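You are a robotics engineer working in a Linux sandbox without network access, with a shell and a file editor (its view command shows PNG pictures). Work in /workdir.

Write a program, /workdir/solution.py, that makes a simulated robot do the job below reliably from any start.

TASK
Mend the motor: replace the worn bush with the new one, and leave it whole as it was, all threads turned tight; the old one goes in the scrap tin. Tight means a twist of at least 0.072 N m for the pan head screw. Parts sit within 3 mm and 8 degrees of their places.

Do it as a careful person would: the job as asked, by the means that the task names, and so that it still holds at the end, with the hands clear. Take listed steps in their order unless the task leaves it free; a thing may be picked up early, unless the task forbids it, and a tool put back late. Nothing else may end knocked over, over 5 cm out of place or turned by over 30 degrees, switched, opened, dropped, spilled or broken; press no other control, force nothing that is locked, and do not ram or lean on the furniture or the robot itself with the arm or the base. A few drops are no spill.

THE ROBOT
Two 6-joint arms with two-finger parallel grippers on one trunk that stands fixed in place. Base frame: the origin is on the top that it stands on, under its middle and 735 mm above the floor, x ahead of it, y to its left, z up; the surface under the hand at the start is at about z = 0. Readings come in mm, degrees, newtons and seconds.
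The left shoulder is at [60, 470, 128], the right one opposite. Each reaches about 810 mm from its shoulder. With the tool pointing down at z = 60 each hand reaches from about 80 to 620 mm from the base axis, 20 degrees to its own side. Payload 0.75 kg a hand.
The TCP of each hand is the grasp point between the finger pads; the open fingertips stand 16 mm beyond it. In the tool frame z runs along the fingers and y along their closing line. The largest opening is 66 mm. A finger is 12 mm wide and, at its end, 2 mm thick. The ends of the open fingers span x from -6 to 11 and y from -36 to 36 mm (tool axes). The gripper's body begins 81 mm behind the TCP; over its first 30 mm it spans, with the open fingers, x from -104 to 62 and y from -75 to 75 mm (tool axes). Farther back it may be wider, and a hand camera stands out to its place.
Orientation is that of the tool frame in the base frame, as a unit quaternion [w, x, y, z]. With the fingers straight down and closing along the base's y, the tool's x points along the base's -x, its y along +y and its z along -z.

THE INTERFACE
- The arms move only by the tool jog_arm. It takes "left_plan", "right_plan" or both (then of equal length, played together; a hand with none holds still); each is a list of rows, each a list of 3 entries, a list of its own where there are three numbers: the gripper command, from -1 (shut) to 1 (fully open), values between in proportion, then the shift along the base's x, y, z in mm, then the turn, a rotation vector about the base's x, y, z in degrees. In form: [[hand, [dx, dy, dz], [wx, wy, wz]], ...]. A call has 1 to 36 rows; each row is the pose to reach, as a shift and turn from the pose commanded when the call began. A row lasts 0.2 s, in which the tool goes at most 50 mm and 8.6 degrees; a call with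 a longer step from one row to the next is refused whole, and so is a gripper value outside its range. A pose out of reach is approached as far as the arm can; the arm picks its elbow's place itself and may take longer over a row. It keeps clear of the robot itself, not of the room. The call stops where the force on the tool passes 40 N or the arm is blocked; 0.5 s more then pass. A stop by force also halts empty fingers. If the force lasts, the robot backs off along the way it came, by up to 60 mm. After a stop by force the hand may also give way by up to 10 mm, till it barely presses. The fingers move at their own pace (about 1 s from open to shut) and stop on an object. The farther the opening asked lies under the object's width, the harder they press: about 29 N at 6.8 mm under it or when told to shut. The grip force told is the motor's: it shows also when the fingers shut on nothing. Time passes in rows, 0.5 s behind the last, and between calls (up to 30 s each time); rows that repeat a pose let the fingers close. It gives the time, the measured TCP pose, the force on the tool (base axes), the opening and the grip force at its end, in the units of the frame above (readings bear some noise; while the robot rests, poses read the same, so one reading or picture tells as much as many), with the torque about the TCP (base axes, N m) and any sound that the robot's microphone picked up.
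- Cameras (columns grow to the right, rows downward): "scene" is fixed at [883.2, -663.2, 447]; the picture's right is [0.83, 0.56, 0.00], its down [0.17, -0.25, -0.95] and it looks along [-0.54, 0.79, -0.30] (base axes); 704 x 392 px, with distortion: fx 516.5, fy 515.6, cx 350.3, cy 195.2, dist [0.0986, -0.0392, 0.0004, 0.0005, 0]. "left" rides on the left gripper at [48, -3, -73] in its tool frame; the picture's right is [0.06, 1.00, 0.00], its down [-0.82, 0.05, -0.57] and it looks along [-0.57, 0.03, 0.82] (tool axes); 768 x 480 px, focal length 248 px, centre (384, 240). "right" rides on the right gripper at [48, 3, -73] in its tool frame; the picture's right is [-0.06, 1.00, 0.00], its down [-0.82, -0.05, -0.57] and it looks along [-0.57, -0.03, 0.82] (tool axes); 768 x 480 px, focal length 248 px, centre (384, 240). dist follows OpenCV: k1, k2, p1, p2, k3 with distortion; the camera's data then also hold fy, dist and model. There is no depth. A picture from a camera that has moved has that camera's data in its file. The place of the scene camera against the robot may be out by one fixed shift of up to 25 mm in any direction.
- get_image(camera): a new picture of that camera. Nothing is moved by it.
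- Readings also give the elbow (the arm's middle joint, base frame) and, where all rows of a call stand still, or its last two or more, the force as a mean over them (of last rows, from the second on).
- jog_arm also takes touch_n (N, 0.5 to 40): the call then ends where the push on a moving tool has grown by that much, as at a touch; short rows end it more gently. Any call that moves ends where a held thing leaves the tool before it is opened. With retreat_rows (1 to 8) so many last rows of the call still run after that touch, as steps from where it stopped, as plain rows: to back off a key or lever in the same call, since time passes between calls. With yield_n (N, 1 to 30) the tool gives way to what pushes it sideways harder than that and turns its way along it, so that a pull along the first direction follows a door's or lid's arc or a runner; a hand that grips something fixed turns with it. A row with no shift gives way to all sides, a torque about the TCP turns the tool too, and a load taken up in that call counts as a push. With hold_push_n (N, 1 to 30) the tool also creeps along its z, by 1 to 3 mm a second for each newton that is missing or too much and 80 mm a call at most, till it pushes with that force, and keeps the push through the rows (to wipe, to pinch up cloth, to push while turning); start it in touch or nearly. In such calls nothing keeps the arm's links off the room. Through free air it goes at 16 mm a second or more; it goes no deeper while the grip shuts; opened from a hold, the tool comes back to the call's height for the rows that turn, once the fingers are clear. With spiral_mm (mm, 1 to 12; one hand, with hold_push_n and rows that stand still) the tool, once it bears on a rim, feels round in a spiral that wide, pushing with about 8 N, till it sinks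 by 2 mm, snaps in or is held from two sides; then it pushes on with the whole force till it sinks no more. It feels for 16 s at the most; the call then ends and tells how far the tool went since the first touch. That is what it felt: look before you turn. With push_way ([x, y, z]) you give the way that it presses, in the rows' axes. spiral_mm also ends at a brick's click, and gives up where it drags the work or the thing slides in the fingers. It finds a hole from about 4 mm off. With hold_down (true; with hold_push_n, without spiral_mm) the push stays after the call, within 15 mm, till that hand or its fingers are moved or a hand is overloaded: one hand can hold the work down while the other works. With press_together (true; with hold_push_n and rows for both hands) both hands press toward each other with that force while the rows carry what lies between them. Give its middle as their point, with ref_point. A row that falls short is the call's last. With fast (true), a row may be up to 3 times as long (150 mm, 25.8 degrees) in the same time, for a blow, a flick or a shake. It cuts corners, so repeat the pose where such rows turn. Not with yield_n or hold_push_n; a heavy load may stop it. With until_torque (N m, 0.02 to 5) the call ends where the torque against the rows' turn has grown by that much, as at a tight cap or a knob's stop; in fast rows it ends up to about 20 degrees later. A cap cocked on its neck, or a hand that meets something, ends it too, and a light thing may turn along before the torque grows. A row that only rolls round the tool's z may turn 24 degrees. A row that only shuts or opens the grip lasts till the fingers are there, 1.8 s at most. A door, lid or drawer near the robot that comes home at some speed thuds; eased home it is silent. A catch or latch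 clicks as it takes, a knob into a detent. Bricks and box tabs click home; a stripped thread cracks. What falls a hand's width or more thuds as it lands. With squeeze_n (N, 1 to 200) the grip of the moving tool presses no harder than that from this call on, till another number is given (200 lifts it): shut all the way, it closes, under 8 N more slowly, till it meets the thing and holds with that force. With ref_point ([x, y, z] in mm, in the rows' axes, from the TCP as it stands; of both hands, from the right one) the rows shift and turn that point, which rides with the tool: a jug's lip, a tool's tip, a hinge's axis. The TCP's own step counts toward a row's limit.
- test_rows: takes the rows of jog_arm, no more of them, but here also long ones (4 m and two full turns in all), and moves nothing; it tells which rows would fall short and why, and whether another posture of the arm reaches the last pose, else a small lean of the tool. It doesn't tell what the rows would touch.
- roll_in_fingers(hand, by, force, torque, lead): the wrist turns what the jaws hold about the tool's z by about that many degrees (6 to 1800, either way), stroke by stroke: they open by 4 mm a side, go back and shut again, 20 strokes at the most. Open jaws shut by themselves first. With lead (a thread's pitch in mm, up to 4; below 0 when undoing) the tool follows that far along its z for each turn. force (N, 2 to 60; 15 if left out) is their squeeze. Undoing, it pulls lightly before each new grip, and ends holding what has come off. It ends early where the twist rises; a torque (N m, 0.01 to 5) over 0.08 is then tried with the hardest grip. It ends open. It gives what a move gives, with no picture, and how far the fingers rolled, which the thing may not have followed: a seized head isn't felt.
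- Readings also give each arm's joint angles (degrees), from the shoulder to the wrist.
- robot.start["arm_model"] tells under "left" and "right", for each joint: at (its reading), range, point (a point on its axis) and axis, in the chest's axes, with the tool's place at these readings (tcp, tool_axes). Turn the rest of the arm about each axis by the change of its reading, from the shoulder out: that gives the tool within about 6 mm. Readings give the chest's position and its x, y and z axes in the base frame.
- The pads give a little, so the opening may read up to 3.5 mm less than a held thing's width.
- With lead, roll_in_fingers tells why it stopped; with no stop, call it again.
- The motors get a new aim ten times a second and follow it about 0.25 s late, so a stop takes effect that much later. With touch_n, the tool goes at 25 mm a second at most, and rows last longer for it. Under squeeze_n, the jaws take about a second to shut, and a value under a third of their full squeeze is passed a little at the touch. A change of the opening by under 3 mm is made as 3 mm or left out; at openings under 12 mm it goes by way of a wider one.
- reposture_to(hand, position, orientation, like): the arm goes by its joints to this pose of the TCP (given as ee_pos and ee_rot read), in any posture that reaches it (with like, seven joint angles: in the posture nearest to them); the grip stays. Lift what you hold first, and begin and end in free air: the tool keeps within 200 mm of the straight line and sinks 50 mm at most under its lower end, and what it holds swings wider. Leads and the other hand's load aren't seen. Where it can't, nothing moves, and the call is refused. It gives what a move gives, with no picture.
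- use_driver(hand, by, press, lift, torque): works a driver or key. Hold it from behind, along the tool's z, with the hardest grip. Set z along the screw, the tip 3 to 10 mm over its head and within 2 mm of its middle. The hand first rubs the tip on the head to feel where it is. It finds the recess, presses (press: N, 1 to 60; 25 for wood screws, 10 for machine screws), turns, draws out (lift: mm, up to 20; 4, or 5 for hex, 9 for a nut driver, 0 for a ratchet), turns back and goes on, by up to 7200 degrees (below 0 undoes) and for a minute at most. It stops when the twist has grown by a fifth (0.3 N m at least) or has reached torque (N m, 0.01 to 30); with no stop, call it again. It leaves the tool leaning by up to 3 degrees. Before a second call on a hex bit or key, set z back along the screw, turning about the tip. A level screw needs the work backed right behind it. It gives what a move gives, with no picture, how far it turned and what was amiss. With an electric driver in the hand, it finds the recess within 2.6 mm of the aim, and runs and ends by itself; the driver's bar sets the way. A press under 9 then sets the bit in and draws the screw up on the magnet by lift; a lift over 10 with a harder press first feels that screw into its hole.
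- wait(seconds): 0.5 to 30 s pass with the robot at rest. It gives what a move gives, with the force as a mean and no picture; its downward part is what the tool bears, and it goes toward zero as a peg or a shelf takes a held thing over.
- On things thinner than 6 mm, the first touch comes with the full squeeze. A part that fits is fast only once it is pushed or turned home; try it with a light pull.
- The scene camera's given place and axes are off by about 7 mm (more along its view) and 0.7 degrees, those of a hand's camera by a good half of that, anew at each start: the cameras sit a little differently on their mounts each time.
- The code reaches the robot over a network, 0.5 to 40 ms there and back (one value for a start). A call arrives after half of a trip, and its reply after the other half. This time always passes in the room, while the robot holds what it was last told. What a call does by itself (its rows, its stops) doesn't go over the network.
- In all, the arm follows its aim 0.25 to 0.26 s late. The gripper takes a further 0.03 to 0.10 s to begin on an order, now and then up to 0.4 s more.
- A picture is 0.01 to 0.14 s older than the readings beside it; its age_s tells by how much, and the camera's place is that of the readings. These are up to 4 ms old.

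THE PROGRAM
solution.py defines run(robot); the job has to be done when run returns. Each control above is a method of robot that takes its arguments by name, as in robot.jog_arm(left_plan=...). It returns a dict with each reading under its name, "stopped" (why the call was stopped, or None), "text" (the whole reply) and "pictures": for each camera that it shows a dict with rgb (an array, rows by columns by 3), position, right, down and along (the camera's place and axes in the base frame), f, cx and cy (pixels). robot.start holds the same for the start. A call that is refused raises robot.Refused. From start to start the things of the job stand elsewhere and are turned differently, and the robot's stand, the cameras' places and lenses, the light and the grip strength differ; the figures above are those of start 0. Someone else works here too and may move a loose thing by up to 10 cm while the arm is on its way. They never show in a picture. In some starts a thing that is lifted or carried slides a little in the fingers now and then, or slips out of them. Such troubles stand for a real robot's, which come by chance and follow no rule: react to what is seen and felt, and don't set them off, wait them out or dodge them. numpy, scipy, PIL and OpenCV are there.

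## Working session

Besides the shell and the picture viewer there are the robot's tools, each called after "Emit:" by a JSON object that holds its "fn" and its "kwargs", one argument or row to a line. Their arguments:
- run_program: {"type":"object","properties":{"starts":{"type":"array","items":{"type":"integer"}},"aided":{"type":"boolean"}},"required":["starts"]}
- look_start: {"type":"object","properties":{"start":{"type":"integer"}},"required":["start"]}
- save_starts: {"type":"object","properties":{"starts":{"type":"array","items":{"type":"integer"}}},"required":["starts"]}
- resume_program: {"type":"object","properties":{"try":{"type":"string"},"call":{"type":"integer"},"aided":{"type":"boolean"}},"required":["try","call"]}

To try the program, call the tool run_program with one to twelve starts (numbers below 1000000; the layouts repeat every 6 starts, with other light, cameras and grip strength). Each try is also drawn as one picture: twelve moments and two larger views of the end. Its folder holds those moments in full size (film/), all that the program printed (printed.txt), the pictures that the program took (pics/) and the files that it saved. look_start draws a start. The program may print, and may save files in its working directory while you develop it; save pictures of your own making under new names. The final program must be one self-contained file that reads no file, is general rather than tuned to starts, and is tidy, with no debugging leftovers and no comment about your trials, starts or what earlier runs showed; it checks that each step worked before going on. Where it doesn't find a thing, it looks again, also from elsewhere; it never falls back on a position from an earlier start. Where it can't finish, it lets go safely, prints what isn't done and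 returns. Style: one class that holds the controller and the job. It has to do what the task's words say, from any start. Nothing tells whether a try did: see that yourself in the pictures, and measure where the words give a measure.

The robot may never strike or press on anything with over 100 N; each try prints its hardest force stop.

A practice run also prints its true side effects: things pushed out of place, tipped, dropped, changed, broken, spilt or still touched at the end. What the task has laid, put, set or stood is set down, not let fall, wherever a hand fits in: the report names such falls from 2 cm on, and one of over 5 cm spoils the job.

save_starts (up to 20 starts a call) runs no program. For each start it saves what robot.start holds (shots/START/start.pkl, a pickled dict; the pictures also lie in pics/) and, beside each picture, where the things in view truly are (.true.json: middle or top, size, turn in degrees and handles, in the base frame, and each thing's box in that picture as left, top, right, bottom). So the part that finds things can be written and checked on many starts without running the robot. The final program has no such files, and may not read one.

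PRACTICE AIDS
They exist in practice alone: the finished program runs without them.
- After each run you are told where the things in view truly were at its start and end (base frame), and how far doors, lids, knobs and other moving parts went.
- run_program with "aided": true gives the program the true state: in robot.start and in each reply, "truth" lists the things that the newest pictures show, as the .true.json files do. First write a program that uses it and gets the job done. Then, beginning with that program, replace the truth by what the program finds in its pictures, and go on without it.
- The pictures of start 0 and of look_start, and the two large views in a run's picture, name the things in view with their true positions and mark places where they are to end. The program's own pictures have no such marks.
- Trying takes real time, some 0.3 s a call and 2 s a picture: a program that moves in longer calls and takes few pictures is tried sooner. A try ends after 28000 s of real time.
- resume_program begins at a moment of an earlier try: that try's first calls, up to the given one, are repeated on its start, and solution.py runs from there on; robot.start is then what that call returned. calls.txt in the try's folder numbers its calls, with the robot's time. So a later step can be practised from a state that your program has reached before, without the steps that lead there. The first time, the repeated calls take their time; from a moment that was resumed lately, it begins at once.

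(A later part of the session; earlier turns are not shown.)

View /tmp/scenes.png

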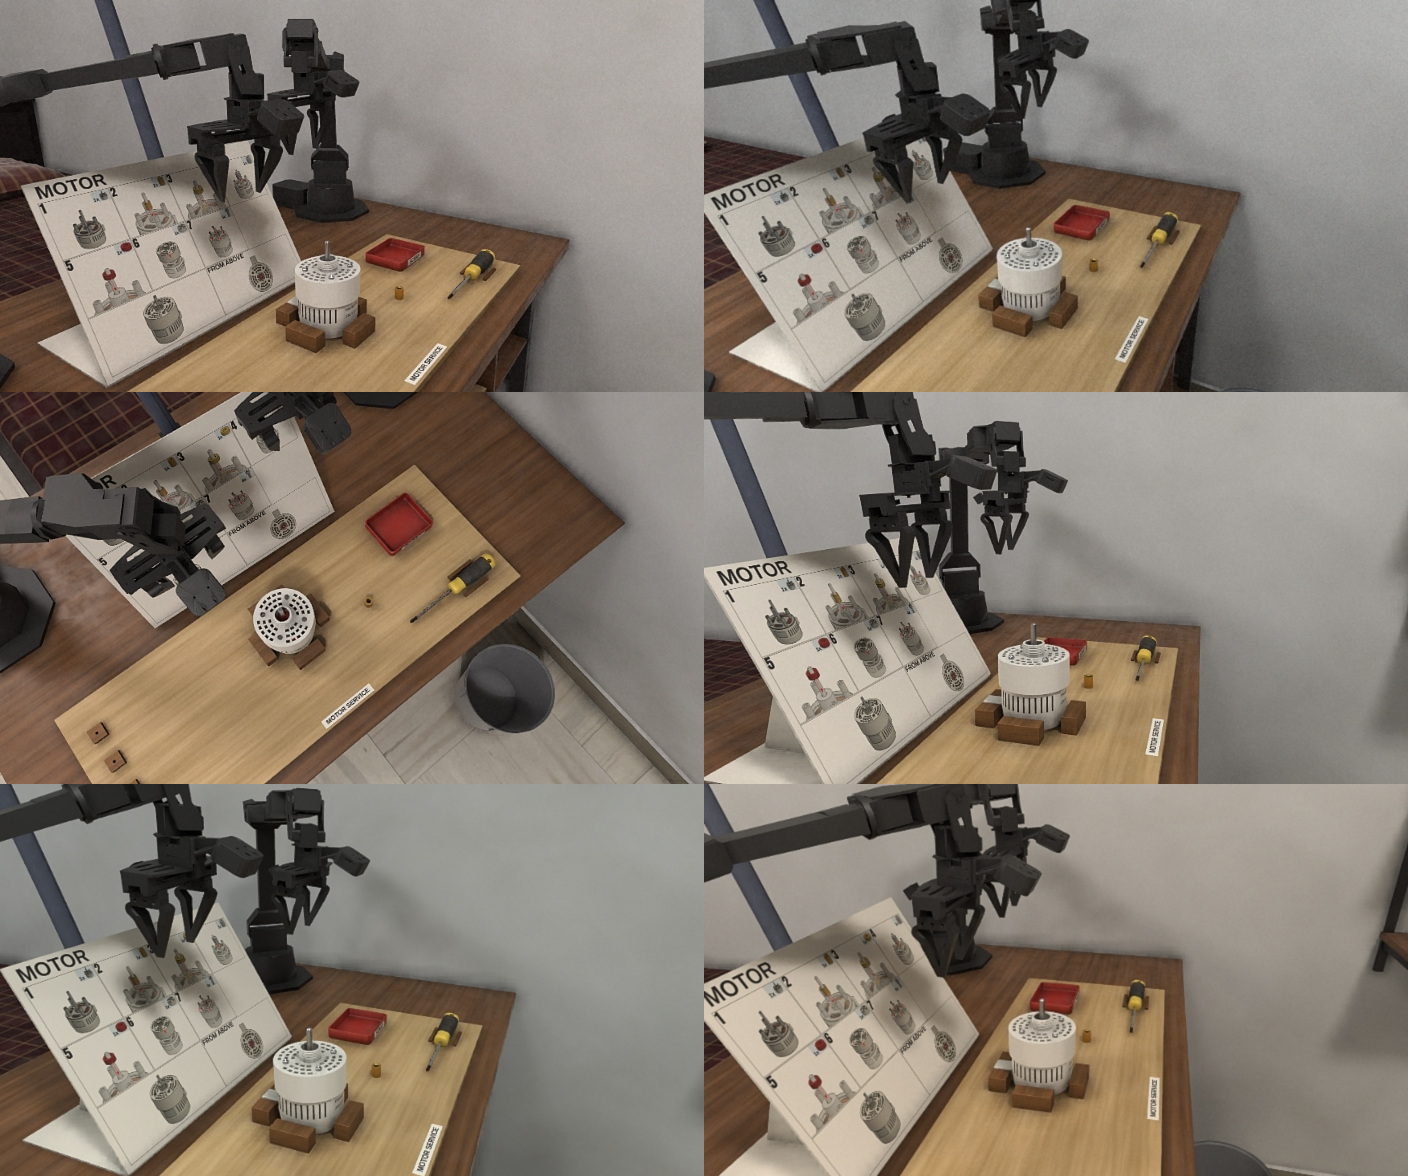

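```bash
mkdir -p /workdir/dev; cd /workdir; cat > dev/base0.py <<'EOF'
import numpy as np, cv2, os, json
from scipy.spatial.transform import Rotation as Rot
def q2R(q): return Rot.from_quat([q[1],q[2],q[3],q[0]]).as_matrix()
def R2q(R):
    x,y,z,w=Rot.from_matrix(R).as_quat(); return [float(w),float(x),float(y),float(z)]
DOWN=np.diag([-1.,1.,-1.])
def Rz(a): return Rot.from_euler('z',a,degrees=True).as_matrix()
def Ry(a): return Rot.from_euler('y',a,degrees=True).as_matrix()
def Rx(a): return Rot.from_euler('x',a,degrees=True).as_matrix()
class D:
    def __init__(s,robot):
        s.r=robot; s.o=robot.start
        s.cmd={h:(np.array(s.o[h+'_ee_pos'],float),q2R(s.o[h+'_ee_rot'])) for h in ('left','right')}
        s.g={'left':1.,'right':1.}
    def show(s,h,tag=''):
        o=s.o; p,R=s.cmd[h]
        e=Rot.from_matrix(q2R(o[h+'_ee_rot'])@R.T).as_rotvec(degrees=True)
        print(tag,'t',o['t'],h,o[h+'_ee_pos'],'err',np.round(np.array(o[h+'_ee_pos'])-p,1),np.round(e,1),'F',o[h+'_ft_force'],'gap',o[h+'_finger_gap'],o[h+'_gripper_force'],o[h+'_joint angles'],o['stopped'])
    def move(s,h,p,R=None,g=None,v=30.,w=8.,**kw):
        p0,R0=s.cmd[h]; p=np.array(p,float); R=R0 if R is None else R
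        if g is not None: s.g[h]=g
        rv=Rot.from_matrix(R@R0.T).as_rotvec(degrees=True)
        n=max(1,int(np.ceil(max(np.linalg.norm(p-p0)/v,np.linalg.norm(rv)/w))))
        rows=[[s.g[h],((p-p0)*k/n).tolist(),(rv*k/n).tolist()] for k in range(1,n+1)]
        s.o=s.r.jog_arm(**{h+'_plan':rows},**kw); s.cmd[h]=(p,R); s.show(h,'move'); return s.o
EOF
cat dev/base0.py > solution.py; cat >> solution.py <<'EOF'
def run(robot):
    print(os.getcwd(), os.listdir('.'), os.path.exists('/workdir/dev'), [a for a in dir(robot) if not a.startswith('_')])
    d=D(robot)
    d.move('left',[350,300,280],DOWN)
    print(d.o['text']); print(d.o.keys(), d.o['pictures'].keys())
    d.move('right',[380,-125,300],Rz(90)@DOWN)
    d.move('right',[380,-125,300],Rz(180)@DOWN)
    o=robot.get_image(camera='right'); print(o['text'], o.keys())
    for y in (-210,-115,-20):
        d.move('right',[290,y,230],Rz(180)@Ry(-20)@DOWN)
        robot.get_image(camera='right')
    d.move('right',[380,-125,300],Rz(180)@DOWN)
    d.move('right',[380,-125,300],Rz(90)@DOWN)
    d.move('right',[430,-50,200],DOWN)
    robot.get_image(camera='right')
    d.move('right',[450,-50,190],Ry(25)@DOWN)
    robot.get_image(camera='right')
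    d.move('right',[450,-250,200],DOWN)
    d.move('right',[450,-400,120],DOWN)
    robot.get_image(camera='right')
    d.move('left',[540,260,130],DOWN)
    robot.get_image(camera='left')
    d.move('left',[480,100,80],DOWN)
    robot.get_image(camera='left')
    robot.get_image(camera='scene')
EOF
```

```text
(no output)
```

Emit:
{"fn": "run_program", "kwargs": {
  "starts": [0],
  "aided": true
}}

```text
start 0: the program ran to its end; ended at 28 s after 24 calls; force stops 0; side effects: none; picture: runs/002_start0/film.png
truly, at the start (base frame, mm): new bush middle [480.0, 100.0, 22.0], turned 90.0 degrees; vented end cap middle [430.0, -50.0, 104.0], turned 90.0 degrees; pan head screw middle [405.0, -75.0, 110.0], turned 90.0 degrees; pan head screw middle [455.0, -75.0, 110.0], turned 90.0 degrees; pan head screw middle [455.0, -25.0, 110.0], turned 90.0 degrees; scrap tin top [390.0, 250.0, 16.0], turned 90.0 degrees; motor leaflet middle [170.0, -113.0, 133.0], turned 88.0 degrees; customer motor middle [415.0, -50.0, 87.0], turned 90.0 degrees; motor service board middle [460.0, -50.0, 19.0], turned 90.0 degrees; scrap tin middle [390.0, 250.0, 23.0], turned 90.0 degrees; service screwdriver middle [560.0, 240.0, 27.0], turned -90.0 degrees
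truly, at the end (base frame, mm): new bush middle [480.0, 100.0, 22.0], turned 90.0 degrees; vented end cap middle [430.0, -50.0, 104.0], turned 90.0 degrees; pan head screw middle [405.0, -75.0, 110.0], turned 90.0 degrees; pan head screw middle [455.0, -75.0, 110.0], turned 90.0 degrees; pan head screw middle [455.0, -25.0, 110.0], turned 90.0 degrees; customer motor middle [415.0, -50.0, 87.0], turned 90.0 degrees; motor service board middle [460.0, -50.0, 19.0], turned 90.0 degrees; service screwdriver middle [560.0, 240.0, 27.0], turned -90.0 degrees; scrap tin middle [390.0, 250.0, 23.0], turned 90.0 degrees; motor leaflet middle [170.0, -113.0, 133.0], turned 88.0 degrees; swing gear board middle [428.0, -107.0, -261.0], turned 90.0 degrees
, 'left_gripper_force', 'left_joint angles', 'left_elbow', 'right_ee_pos', 'right_ee_rot', 'right_ft_force', 'right_moment', 'right_finger_gap', 'right_gripper_force', 'right_joint angles', 'right_elbow', "left joints allow a turn about the tool's z of", 'chest position', 'chest axes', 'truth', 'pictures']) dict_keys([])
move t 5.2 right [377.8, -122.9, 301.5] err [-2.2  2.1  1.5] [-0.2  1.8 -0.2] F [-3.3, -2.9, -1.5] gap 66.0 0.1 [47.0, 37.0, 0.0, 18.6, 1.4, 125.8, -42.1] None
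move t 7.3 right [381.6, -123.5, 290.8] err [ 1.6  1.5 -9.2] [ -2.6   1.8 -37.8] F [3.6, 5.1, 2.9] gap 66.0 0.0 [46.9, 37.1, 0.0, 20.8, 0.6, 125.0, -94.9] None
taken dict_keys(['stopped', 'text', 'taken', 'truth', 'pictures'])
move t 8.9 right [291.4, -210.8, 228.9] err [ 1.4 -0.8 -1.1] [-14.9   1.5 -34.9] F [3.4, 3.3, 0.3] gap 66.0 0.0 [40.8, 8.8, 0.0, 81.4, 13.7, 107.3, -99.5] None
move t 10.2 right [288.1, -119.7, 230.7] err [-1.9 -4.7  0.7] [-14.5   1.4 -34.8] F [-3.3, -4.2, -1.1] gap 66.0 0.1 [49.5, 22.0, 0.0, 61.8, 16.7, 110.9, -89.1] None
move t 11.6 right [288.7, -36.0, 228.1] err [ -1.3 -16.   -1.9] [-14.6   1.3 -34.9] F [-2.8, -4.7, -1.3] gap 66.0 0.1 [55.4, 47.1, 0.0, 18.4, 21.3, 126.5, -76.1] None
move t 13.6 right [378.6, -136.9, 290.6] err [ -1.4 -11.9  -9.4] [ -2.2   1.9 -37.6] F [4.3, 4.1, 2.8] gap 66.0 0.0 [45.9, 29.7, 0.0, 34.4, 0.9, 118.6, -96.1] None
move t 16.5 right [380.4, -137.4, 291.0] err [  0.4 -12.4  -9. ] [ -0.8   1.2 -36.9] F [4.7, 3.1, 1.3] gap 66.0 0.0 [45.8, 28.2, 0.0, 36.9, 0.7, 116.2, -7.1] None
move t 19.5 right [423.8, -74.1, 204.1] err [ -6.2 -24.1   4.1] [ -0.6  -0.5 -30.1] F [-2.2, -2.5, -0.6] gap 66.0 0.1 [47.7, 49.2, 0.0, 16.2, -0.7, 114.9, 77.5] None
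move t 20.3 right [423.1, -74.3, 204.3] err [-26.9 -24.3  14.3] [ -7.3 -24.6 -29.9] F [-1.8, -1.7, -1.0] gap 66.0 0.1 [47.7, 49.4, 0.0, 15.8, -0.5, 115.3, 77.9] None
move t 22.4 right [422.5, -270.5, 212.8] err [-27.5 -20.5  12.8] [  6.1 -23.8 -29.8] F [3.2, 2.6, 0.1] gap 66.0 0.1 [35.6, -2.4, 0.0, 99.2, -15.7, 64.2, 70.4] None
move t 24.1 right [421.3, -421.4, 135.2] err [-28.7 -21.4  15.2] [  6.5 -23.7 -29.9] F [3.4, 1.2, 0.7] gap 66.0 0.0 [9.8, -10.0, 0.0, 122.9, -5.8, 43.2, 43.6] None
move t 26.4 left [534.0, 261.6, 130.0] err [-6.   1.6  0. ] [-0.8  0.9 -0.1] F [-5.8, 1.6, -0.8] gap 66.0 0.1 [23.3, 34.7, 0.0, 57.3, 1.0, 88.5, 23.2] None
move t 28.2 left [475.8, 105.6, 78.9] err [-4.2  5.6 -1.1] [-0.6  0.7 -0.3] F [-5.5, 4.2, -0.5] gap 66.0 0.0 [40.9, 45.0, 0.0, 48.8, 0.9, 86.5, 40.5] None
```

```bash
cd /workdir; ls runs/002_start0 runs/002_start0/*/ | head -70; cut -c1-400 runs/002_start0/printed.txt | head -34; cut -c1-200 runs/002_start0/calls.txt | head -8
```

```text
runs/002_start0:
calls.txt
film
film.png
pics
printed.txt
solution.py

runs/002_start0/film/:
00_0s.png
01_5s.png
02_5s.png
03_10s.png
04_17s.png
05_17s.png
06_22s.png
07_22s.png
08_28s.png
09_28s.png
10_28s.png
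11_28s.png

runs/002_start0/pics/:
000_left.json
000_left.png
000_right.json
000_right.png
000_scene.json
000_scene.png
005_right.json
005_right.png
007_right.json
007_right.png
010_right.json
010_right.png
012_right.json
012_right.png
017_right.json
017_right.png
019_right.json
019_right.png
023_right.json
023_right.png
025_left.json
025_left.png
028_left.json
028_left.png
029_scene.json
029_scene.png
/workdir/runs/002_start0 ['.link', 'solution.py', 'printed.txt', 'pics'] True ['Refused', 'start']
move t 2.2 left [351.3, 298.7, 283.4] err [ 1.3 -1.3  3.4] [-0.6  0.6  0.2] F [3.4, -2.8, 2.4] gap 66.0 0.0 [30.0, -3.1, 0.0, 83.1, 0.9, 100.3, 30.2] None
t: 2.2
left_ee_pos: [351.3, 298.7, 283.4]
left_ee_rot: [-0.005, -0.002, 1.0, -0.005]
left_ft_force: [3.4, -2.8, 2.4]
left_moment: [0.04, 0.0, 0.02]
left_finger_gap: 66.0
left_gripper_force: 0.0
left_joint angles: [30.0, -3.1, 0.0, 83.1, 0.9, 100.3, 30.2]
left_elbow: [97.1, 448.1, 430.9]
right_ee_pos: [329.4, -124.9, 251.3]
right_ee_rot: [-0.006, -0.004, 1.0, -0.007]
right_ft_force: [1.0, 1.7, 0.4]
right_moment: [-0.02, 0.04, 0.0]
right_finger_gap: 66.0
right_gripper_force: 0.0
right_joint angles: [52.0, 17.4, 0.0, 62.2, 0.1, 101.5, 51.5]
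right_elbow: [150.0, -355.1, 397.0]
left joints allow a turn about the tool's z of: [200.0, -140.0]
chest position: [0.1, 0.2, 128.0]
chest axes: [[1.0, 0.0, 0.0], [0.0, 1.0, 0.0], [0.0, 0.0, 1.0]]
dict_keys(['stopped', 'text', 't', 'left_ee_pos', 'left_ee_rot', 'left_ft_force', 'left_moment', 'left_finger_gap', 'left_gripper_force', 'left_joint angles', 'left_elbow', 'right_ee_pos', 'right_ee_rot', 'right_ft_force', 'right_moment', 'right_finger_gap', 'right_gripper_force', 'right_joint angles', 'right_elbow', "left joints allow a turn about the tool's z of", 'chest position', 'chest axes',
move t 5.2 right [377.8, -122.9, 301.5] err [-2.2  2.1  1.5] [-0.2  1.8 -0.2] F [-3.3, -2.9, -1.5] gap 66.0 0.1 [47.0, 37.0, 0.0, 18.6, 1.4, 125.8, -42.1] None
move t 7.3 right [381.6, -123.5, 290.8] err [ 1.6  1.5 -9.2] [ -2.6   1.8 -37.8] F [3.6, 5.1, 2.9] gap 66.0 0.0 [46.9, 37.1, 0.0, 20.8, 0.6, 125.0, -94.9] None
taken dict_keys(['stopped', 'text', 'taken', 'truth', 'pictures'])
move t 8.9 right [291.4, -210.8, 228.9] err [ 1.4 -0.8 -1.1] [-14.9   1.5 -34.9] F [3.4, 3.3, 0.3] gap 66.0 0.0 [40.8, 8.8, 0.0, 81.4, 13.7, 107.3, -99.5] None
move t 10.2 right [288.1, -119.7, 230.7] err [-1.9 -4.7  0.7] [-14.5   1.4 -34.8] F [-3.3, -4.2, -1.1] gap 66.0 0.1 [49.5, 22.0, 0.0, 61.8, 16.7, 110.9, -89.1] None
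move t 11.6 right [288.7, -36.0, 228.1] err [ -1.3 -16.   -1.9] [-14.6   1.3 -34.9] F [-2.8, -4.7, -1.3] gap 66.0 0.1 [55.4, 47.1, 0.0, 18.4, 21.3, 126.5, -76.1] None
move t 13.6 right [378.6, -136.9, 290.6] err [ -1.4 -11.9  -9.4] [ -2.2   1.9 -37.6] F [4.3, 4.1, 2.8] gap 66.0 0.0 [45.9, 29.7, 0.0, 34.4, 0.9, 118.6, -96.1] None
move t 16.5 right [380.4, -137.4, 291.0] err [  0.4 -12.4  -9. ] [ -0.8   1.2 -36.9] F [4.7, 3.1, 1.3] gap 66.0 0.0 [45.8, 28.2, 0.0, 36.9, 0.7, 116.2, -7.1] None
move t 19.5 right [423.8, -74.1, 204.1] err [ -6.2 -24.1   4.1] [ -0.6  -0.5 -30.1] F [-2.2, -2.5, -0.6] gap 66.0 0.1 [47.7, 49.2, 0.0, 16.2, -0.7, 114.9, 77.5] None
move t 20.3 right [423.1, -74.3, 204.3] err [-26.9 -24.3  14.3] [ -7.3 -24.6 -29.9] F [-1.8, -1.7, -1.0] gap 66.0 0.1 [47.7, 49.4, 0.0, 15.8, -0.5, 115.3, 77.9] None
move t 22.4 right [422.5, -270.5, 212.8] err [-27.5 -20.5  12.8] [  6.1 -23.8 -29.8] F [3.2, 2.6, 0.1] gap 66.0 0.1 [35.6, -2.4, 0.0, 99.2, -15.7, 64.2, 70.4] None
1 2.2 s jog_arm
2 5.2 s jog_arm
3 7.3 s jog_arm
4 7.3 s get_image
5 8.9 s jog_arm
6 8.9 s get_image
7 10.2 s jog_arm
8 10.2 s get_image
```

```bash
cd /workdir/runs/002_start0/pics; python3 -c "
from PIL import Image
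W=Image.new('RGB',(768*2,480*2))
for i,n in enumerate(['005_right','007_right','010_right','012_right']):
    W.paste(Image.open(n+'.png'),((i%2)*768,(i//2)*480))
W.save('/tmp/a.png')
W=Image.new('RGB',(768*2,480*2))
for i,n in enumerate(['017_right','023_right','025_left','028_left']):
    W.paste(Image.open(n+'.png'),((i%2)*768,(i//2)*480))
W.save('/tmp/b.png')
"
```

```text
(no output)
```

View /tmp/a.png

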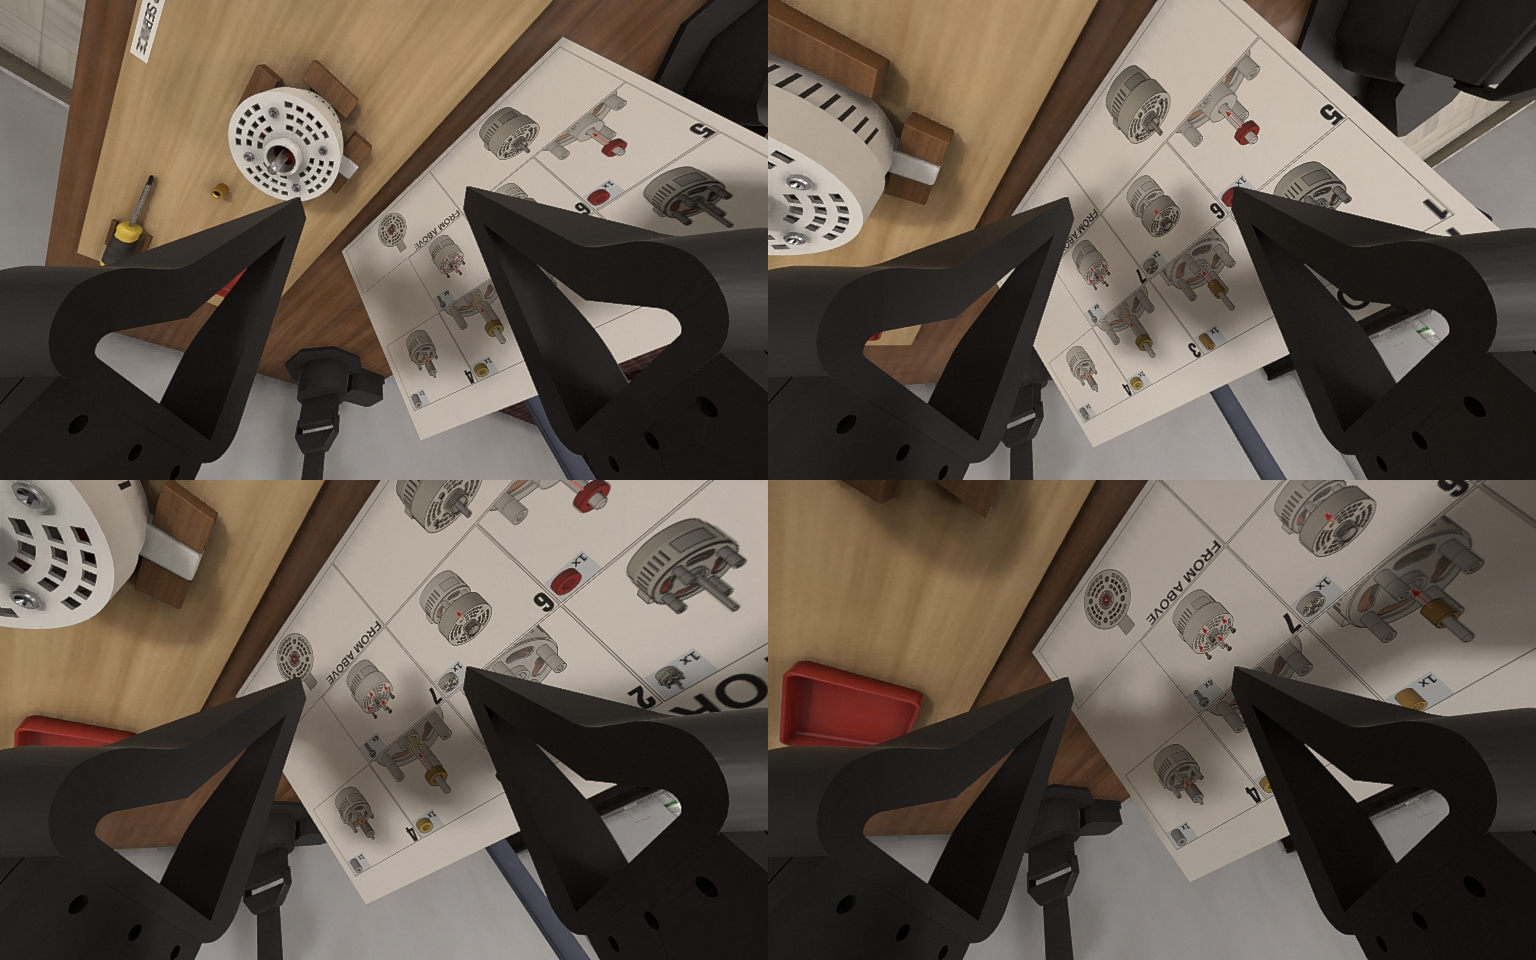

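View /tmp/b.png

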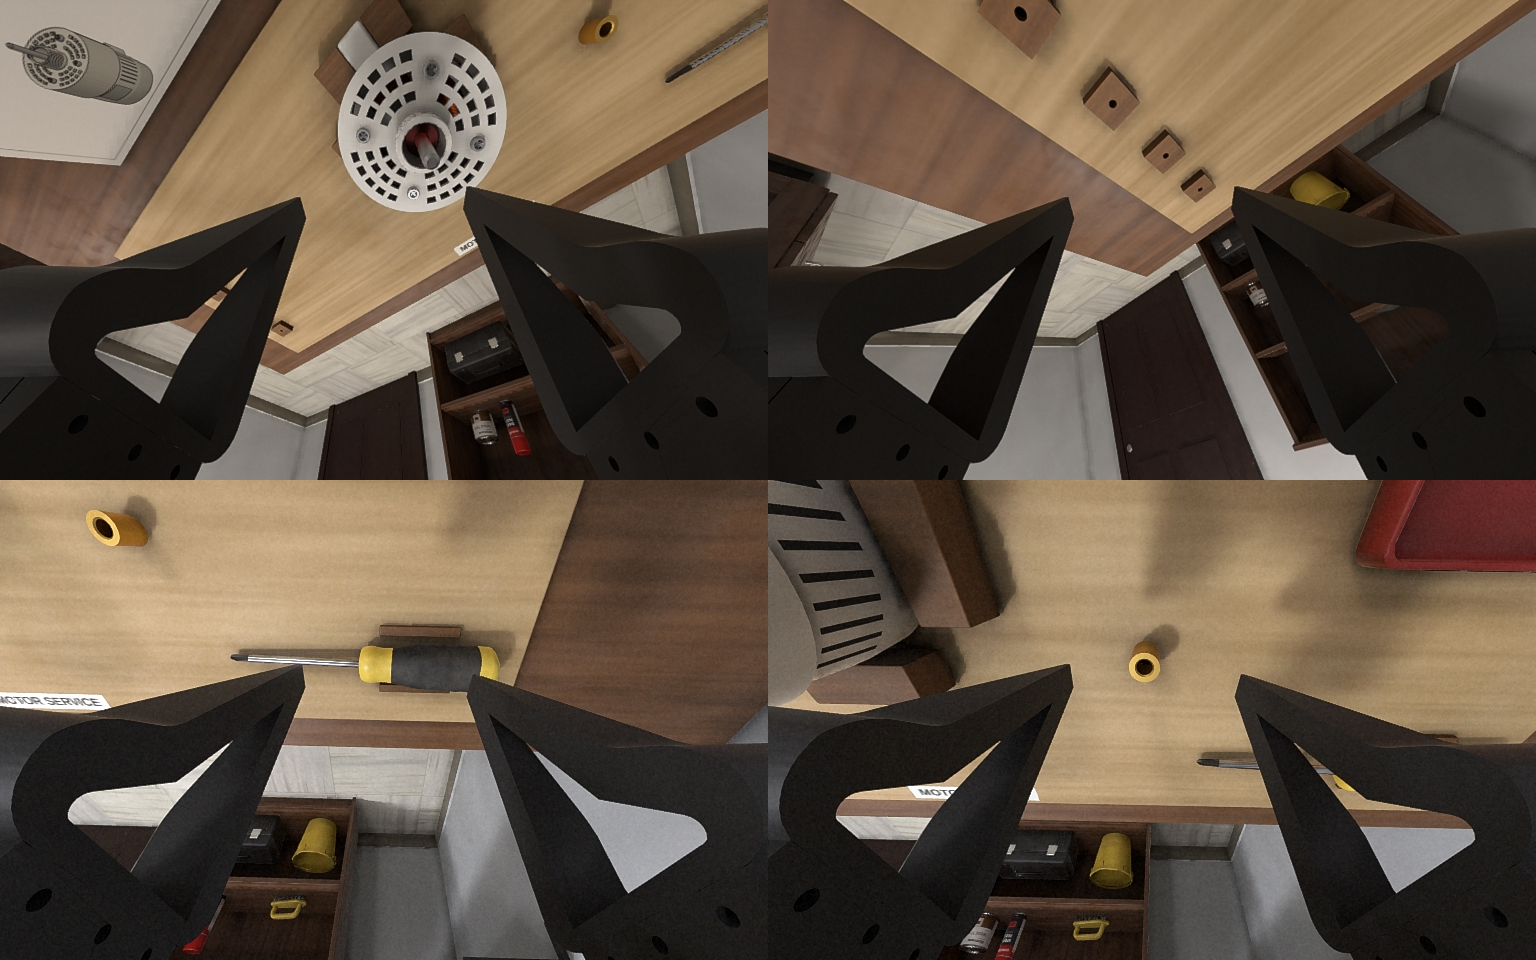

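```bash
cd /workdir
cat > dev/kin.py <<'EOF'
import numpy as np, pickle
from scipy.spatial.transform import Rotation as Rot
class Kin:
    def __init__(s,m,chest):
        idx=[0,1,3,4,5,6]
        s.q0=np.array(m['at'])[idx]; s.rng=np.array(m['range'])[idx]
        s.pt=np.array(m['point'])[idx]+chest; s.ax=np.array(m['axis'])[idx]
        s.ax/=np.linalg.norm(s.ax,axis=1)[:,None]
        s.tcp=np.array(m['tcp'])+chest; s.R=np.array(m['tool_axes']).T
        u,_,v=np.linalg.svd(s.R); s.R=u@v
    def fk(s,q,jac=False):
        R=np.eye(3); t=np.zeros(3); P=[];A=[]
        for i in range(6):
            P.append(R@s.pt[i]+t); A.append(R@s.ax[i])
            Ri=Rot.from_rotvec(s.ax[i]*np.radians(q[i]-s.q0[i])).as_matrix()
            t=R@(s.pt[i]-Ri@s.pt[i])+t; R=R@Ri
        p=R@s.tcp+t; Rt=R@s.R
        if jac:
            J=np.array([np.r_[np.cross(A[i],p-P[i]),A[i]] for i in range(6)]).T
            return p,Rt,J
        return p,Rt
    def ik(s,p,R,q=None):
        q=np.array(s.q0 if q is None else q,float)
        for it in range(100):
            pp,RR,J=s.fk(q,True)
            e=np.r_[p-pp,200*Rot.from_matrix(R@RR.T).as_rotvec()]
            J[3:]*=200
            if np.linalg.norm(e)<0.01: break
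            dq=np.degrees(np.linalg.solve(J.T@J+25*np.eye(6),J.T@e))
            dq*=min(1,10/np.abs(dq).max())
            q=np.clip(q+dq,s.rng[:,0],s.rng[:,1])
        return q,np.linalg.norm(e)
def load(st=0):
    d=pickle.load(open(f'/workdir/shots/{st}/start.pkl','rb'))
    return {h:Kin(d['arm_model'][h],np.array(d['chest position'])) for h in('left','right')}
EOF
cd dev; python3 -c "
from kin import *; from base0 import *
K=load()
np.set_printoptions(precision=1,suppress=True)
for st in range(0,12,2):
    d=pickle.load(open(f'/workdir/shots/{st}/start.pkl','rb')); print(d['chest position'],d['arm_model']['right']['point'][1],d['left_ee_pos'],d['right_ee_pos'])
print(K['right'].fk([9.8,-10,122.9,-5.8,43.2,43.6])[0])
for h,sh in (('right',np.array([60,-470])),('left',np.array([60,470]))):
  for xy in [(405,-75),(455,-75),(405,-25),(455,-25),(430,-50),(480,100),(390,250)]:
    u=np.array(xy)-sh; az=np.degrees(np.arctan2(u[1],u[0]))
    out=[]
    for z in (40,100,133,180,220,260):
        for tilt in range(0,91,1):
            w=np.array([np.linalg.norm(u)-199.7*np.sin(np.radians(tilt)), z+199.7*np.cos(np.radians(tilt))-128])
            if np.linalg.norm(w)<600: break
        out.append(tilt)
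    print(h,xy,round(np.linalg.norm(u)),round(az),out)
"
```

```text
[0.1, 0.2, 128.0] [60.0, -470.0, 0.0] [274.4, 91.9, 277.7] [329.1, -125.5, 251.4]
[0.0, -0.0, 127.9] [60.0, -470.0, 0.0] [263.9, 120.2, 300.1] [328.9, -126.4, 251.0]
[-0.0, 0.1, 128.0] [60.0, -470.0, 0.0] [316.0, 158.5, 251.7] [270.2, -101.8, 289.6]
[-0.3, 0.0, 128.0] [60.0, -470.0, 0.0] [327.5, 133.6, 251.6] [334.1, -111.1, 251.3]
[-0.1, 0.1, 128.0] [60.0, -470.0, 0.0] [321.6, 147.9, 252.2] [326.7, -132.6, 272.7]
[-0.1, 0.0, 128.0] [60.0, -470.0, 0.0] [321.4, 147.3, 251.7] [337.1, -101.5, 251.1]
[ 421.3 -421.5  135.1]
right (405, -75) 524 49 [0, 0, 0, 0, 1, 7]
right (455, -75) 559 45 [0, 0, 0, 4, 10, 16]
right (405, -25) 563 52 [0, 0, 0, 6, 11, 17]
right (455, -25) 595 48 [2, 6, 9, 14, 19, 25]
right (430, -50) 560 49 [0, 0, 0, 5, 10, 16]
right (480, 100) 708 54 [35, 38, 41, 45, 50, 55]
right (390, 250) 792 65 [76, 75, 77, 82, 89, 90]
left (405, -75) 645 -58 [16, 20, 23, 28, 32, 38]
left (455, -75) 673 -54 [24, 28, 31, 35, 40, 45]
left (405, -25) 603 -55 [4, 9, 11, 17, 22, 27]
left (455, -25) 633 -51 [13, 17, 20, 24, 29, 35]
left (430, -50) 638 -55 [14, 18, 21, 26, 31, 36]
left (480, 100) 560 -41 [0, 0, 0, 5, 10, 16]
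left (390, 250) 397 -34 [0, 0, 0, 0, 0, 0]
```

```bash
cd /workdir; cat dev/base0.py > solution.py; cat >> solution.py <<'EOF'
def run(robot):
    d=D(robot)
    d.move('left',[350,300,280],DOWN)
    d.move('right',[300,-200,260],Rz(90)@DOWN)
    d.move('right',[260,-220,240],Rz(179)@DOWN)
    for x,z,ys in ((185,225,(-260,-160,-60,30)),(240,140,(-30,-100,-160,-260))):
        for y in ys:
            d.move('right',[x,y,z],Rz(179)@DOWN)
            robot.get_image(camera='right')
EOF
```

```text
(no output)
```

Emit:
{"fn": "run_program", "kwargs": {
  "starts": [0],
  "aided": true
}}

```text
start 0: the program ran to its end; ended at 18 s after 19 calls; force stops 0; side effects: motor leaflet is still touched; picture: runs/003_start0/film.png
truly, at the start (base frame, mm): new bush middle [480.0, 100.0, 22.0], turned 90.0 degrees; vented end cap middle [430.0, -50.0, 104.0], turned 90.0 degrees; pan head screw middle [405.0, -75.0, 110.0], turned 90.0 degrees; pan head screw middle [455.0, -75.0, 110.0], turned 90.0 degrees; pan head screw middle [455.0, -25.0, 110.0], turned 90.0 degrees; scrap tin top [390.0, 250.0, 16.0], turned 90.0 degrees; motor leaflet middle [170.0, -113.0, 133.0], turned 88.0 degrees; customer motor middle [415.0, -50.0, 87.0], turned 90.0 degrees; motor service board middle [460.0, -50.0, 19.0], turned 90.0 degrees; scrap tin middle [390.0, 250.0, 23.0], turned 90.0 degrees; service screwdriver middle [560.0, 240.0, 27.0], turned -90.0 degrees
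truly, at the end (base frame, mm): new bush middle [480.0, 100.0, 22.0], turned 90.0 degrees; vented end cap middle [430.0, -50.0, 104.0], turned 90.0 degrees; pan head screw middle [405.0, -75.0, 110.0], turned 90.0 degrees; pan head screw middle [455.0, -75.0, 110.0], turned 90.0 degrees; pan head screw middle [455.0, -25.0, 110.0], turned 90.0 degrees; scrap tin top [390.0, 250.0, 16.0], turned 90.0 degrees; motor leaflet middle [189.0, -164.0, 133.0], turned 86.0 degrees; scrap tin middle [390.0, 250.0, 23.0], turned 90.0 degrees; customer motor middle [415.0, -50.0, 87.0], turned 90.0 degrees; service screwdriver middle [560.0, 240.0, 27.0], turned -90.0 degrees; motor service board middle [460.0, -50.0, 19.0], turned 90.0 degrees
move t 2.2 left [351.2, 298.4, 283.2] err [ 1.2 -1.6  3.2] [0.  0.5 0.1] F [3.4, -2.8, 2.4] gap 66.0 0.0 [30.3, -2.9, 0.0, 82.9, 0.3, 100.5, 30.4] None
move t 5.2 right [300.1, -196.9, 259.9] err [ 0.1  3.1 -0.1] [-0.5  2.1  0. ] F [2.9, 3.8, 1.6] gap 66.0 0.0 [48.0, 2.3, 0.0, 81.1, 1.2, 98.3, -41.9] None
move t 8.2 right [261.7, -219.8, 242.1] err [1.7 0.2 2.1] [-2.   2.  -0.6] F [1.9, 3.1, 1.8] gap 66.0 0.0 [51.0, -5.4, 0.0, 93.6, 0.2, 94.6, -127.4] None
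move t 9.3 right [187.0, -259.7, 229.5] err [2.  0.3 4.5] [-2.1  1.3  0.1] F [1.5, 0.4, 1.2] gap 66.0 0.1 [58.9, -19.9, 0.0, 110.1, -0.1, 92.2, -120.2] None
move t 10.6 right [184.6, -164.0, 228.2] err [-0.4 -4.   3.2] [-2.3  1.1  0.1] F [-1.3, -2.6, -2.3] gap 66.0 0.0 [67.8, -3.9, 0.0, 94.6, 0.1, 91.8, -111.4] None
move t 12.0 right [185.7, -63.7, 225.7] err [ 0.7 -3.7  0.7] [-2.5  1.1  0.1] F [-1.0, -4.9, -1.4] gap 66.0 0.0 [72.7, 15.0, 0.0, 70.7, 0.2, 97.0, -106.4] None
move t 13.3 right [186.0, 27.2, 225.3] err [ 1.  -2.8  0.3] [-2.6  0.9  0.1] F [-1.7, -6.3, -3.9] gap 66.0 0.1 [75.7, 41.7, 0.0, 26.3, 0.3, 114.7, -103.3] None
move t 14.7 right [222.9, -18.6, 164.1] err [-17.1  11.4  24.1] [1.7 1.7 0.1] F [-0.9, 12.2, 22.0] gap 66.0 0.0 [69.2, 24.0, 0.0, 68.6, 2.2, 86.3, -110.0] None
move t 15.8 right [224.8, -84.2, 163.5] err [-15.2  15.8  23.5] [ 2.3  1.9 -0.7] F [-1.0, 14.2, 23.5] gap 66.0 0.0 [65.6, 11.6, 0.0, 87.4, 2.7, 79.8, -113.1] None
move t 16.8 right [222.2, -142.0, 160.4] err [-17.8  18.   20.4] [2.  1.8 0.1] F [-3.6, 16.4, 22.5] gap 66.0 0.0 [62.4, 2.0, 0.0, 100.6, 2.5, 76.5, -117.3] None
move t 18.1 right [222.9, -236.4, 162.8] err [-17.1  23.6  22.8] [ 2.8  2.3 -1.2] F [-9.5, 20.1, 28.2] gap 66.0 0.1 [52.7, -13.1, 0.0, 116.9, 3.5, 75.3, -126.1] None
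```

```bash
cd /workdir/runs/003_start0/pics; ls *right.png; python3 -c "
from PIL import Image
import glob
fs=sorted(glob.glob('*right.png'))[1:]
W=Image.new('RGB',(768*2,330*4))
for i,n in enumerate(fs):
    W.paste(Image.open(n).crop((0,0,768,330)).rotate(180),((i%2)*768,(i//2)*330))
W.save('/tmp/a.png')
"
```

```text
000_right.png
006_right.png
009_right.png
011_right.png
013_right.png
015_right.png
018_right.png
020_right.png
022_right.png
```

View /tmp/a.png

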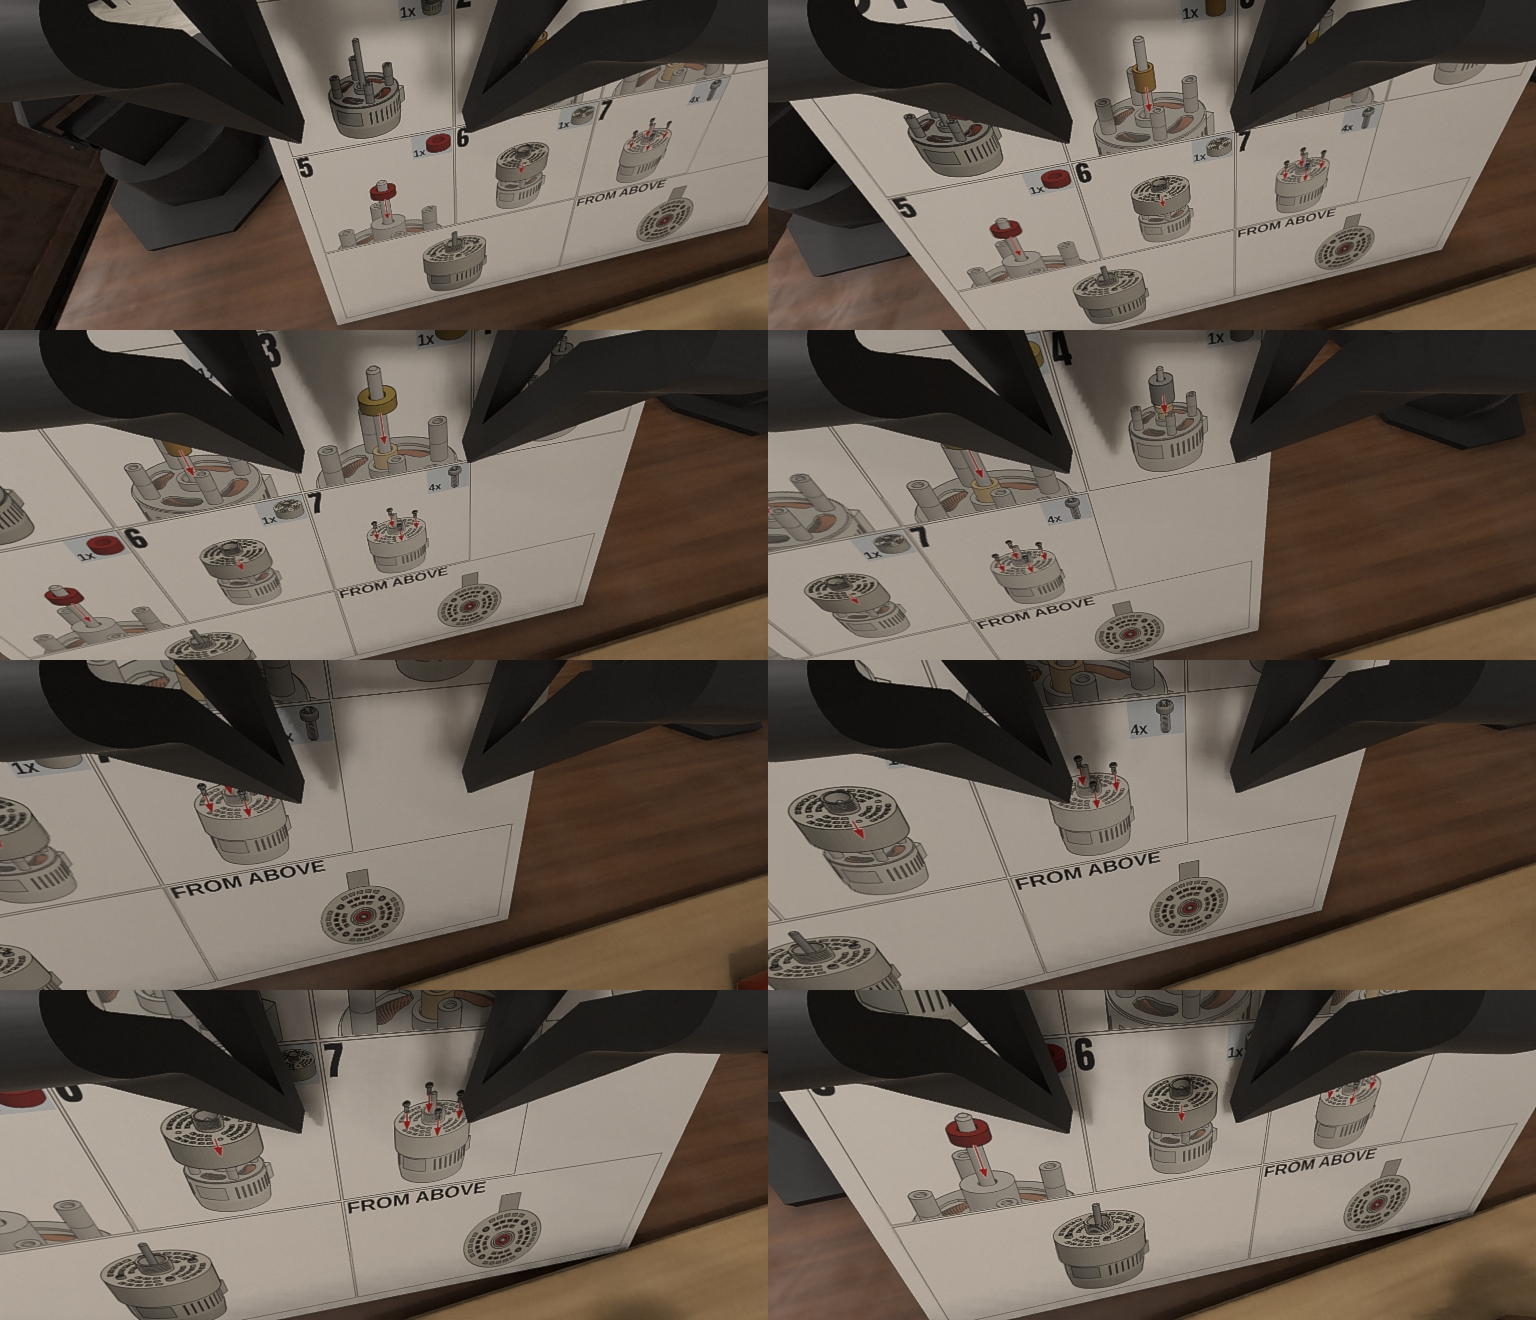

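```bash
cd /workdir/runs/003_start0/pics; python3 -c "
from PIL import Image
def c(n,box,s): 
    im=Image.open(n+'_right.png').crop((0,0,768,330)).rotate(180).crop(box); return im.resize((im.width*s,im.height*s),Image.LANCZOS)
W=Image.new('RGB',(1500,900))
W.paste(c('009',(310,20,440,170),3),(0,0))
W.paste(c('011',(310,20,460,170),3),(390,0))
W.paste(c('013',(340,20,450,170),3),(840,0))
W.paste(c('022',(120,110,320,240),3),(0,450))
W.paste(c('018',(0,100,170,250),3),(600,450))
W.paste(c('018',(360,20,430,90),5),(1150,450))
W.paste(c('006',(315,20,425,170),3),(1170,0))
W.save('/tmp/a.png')
"
```

```text
(no output)
```

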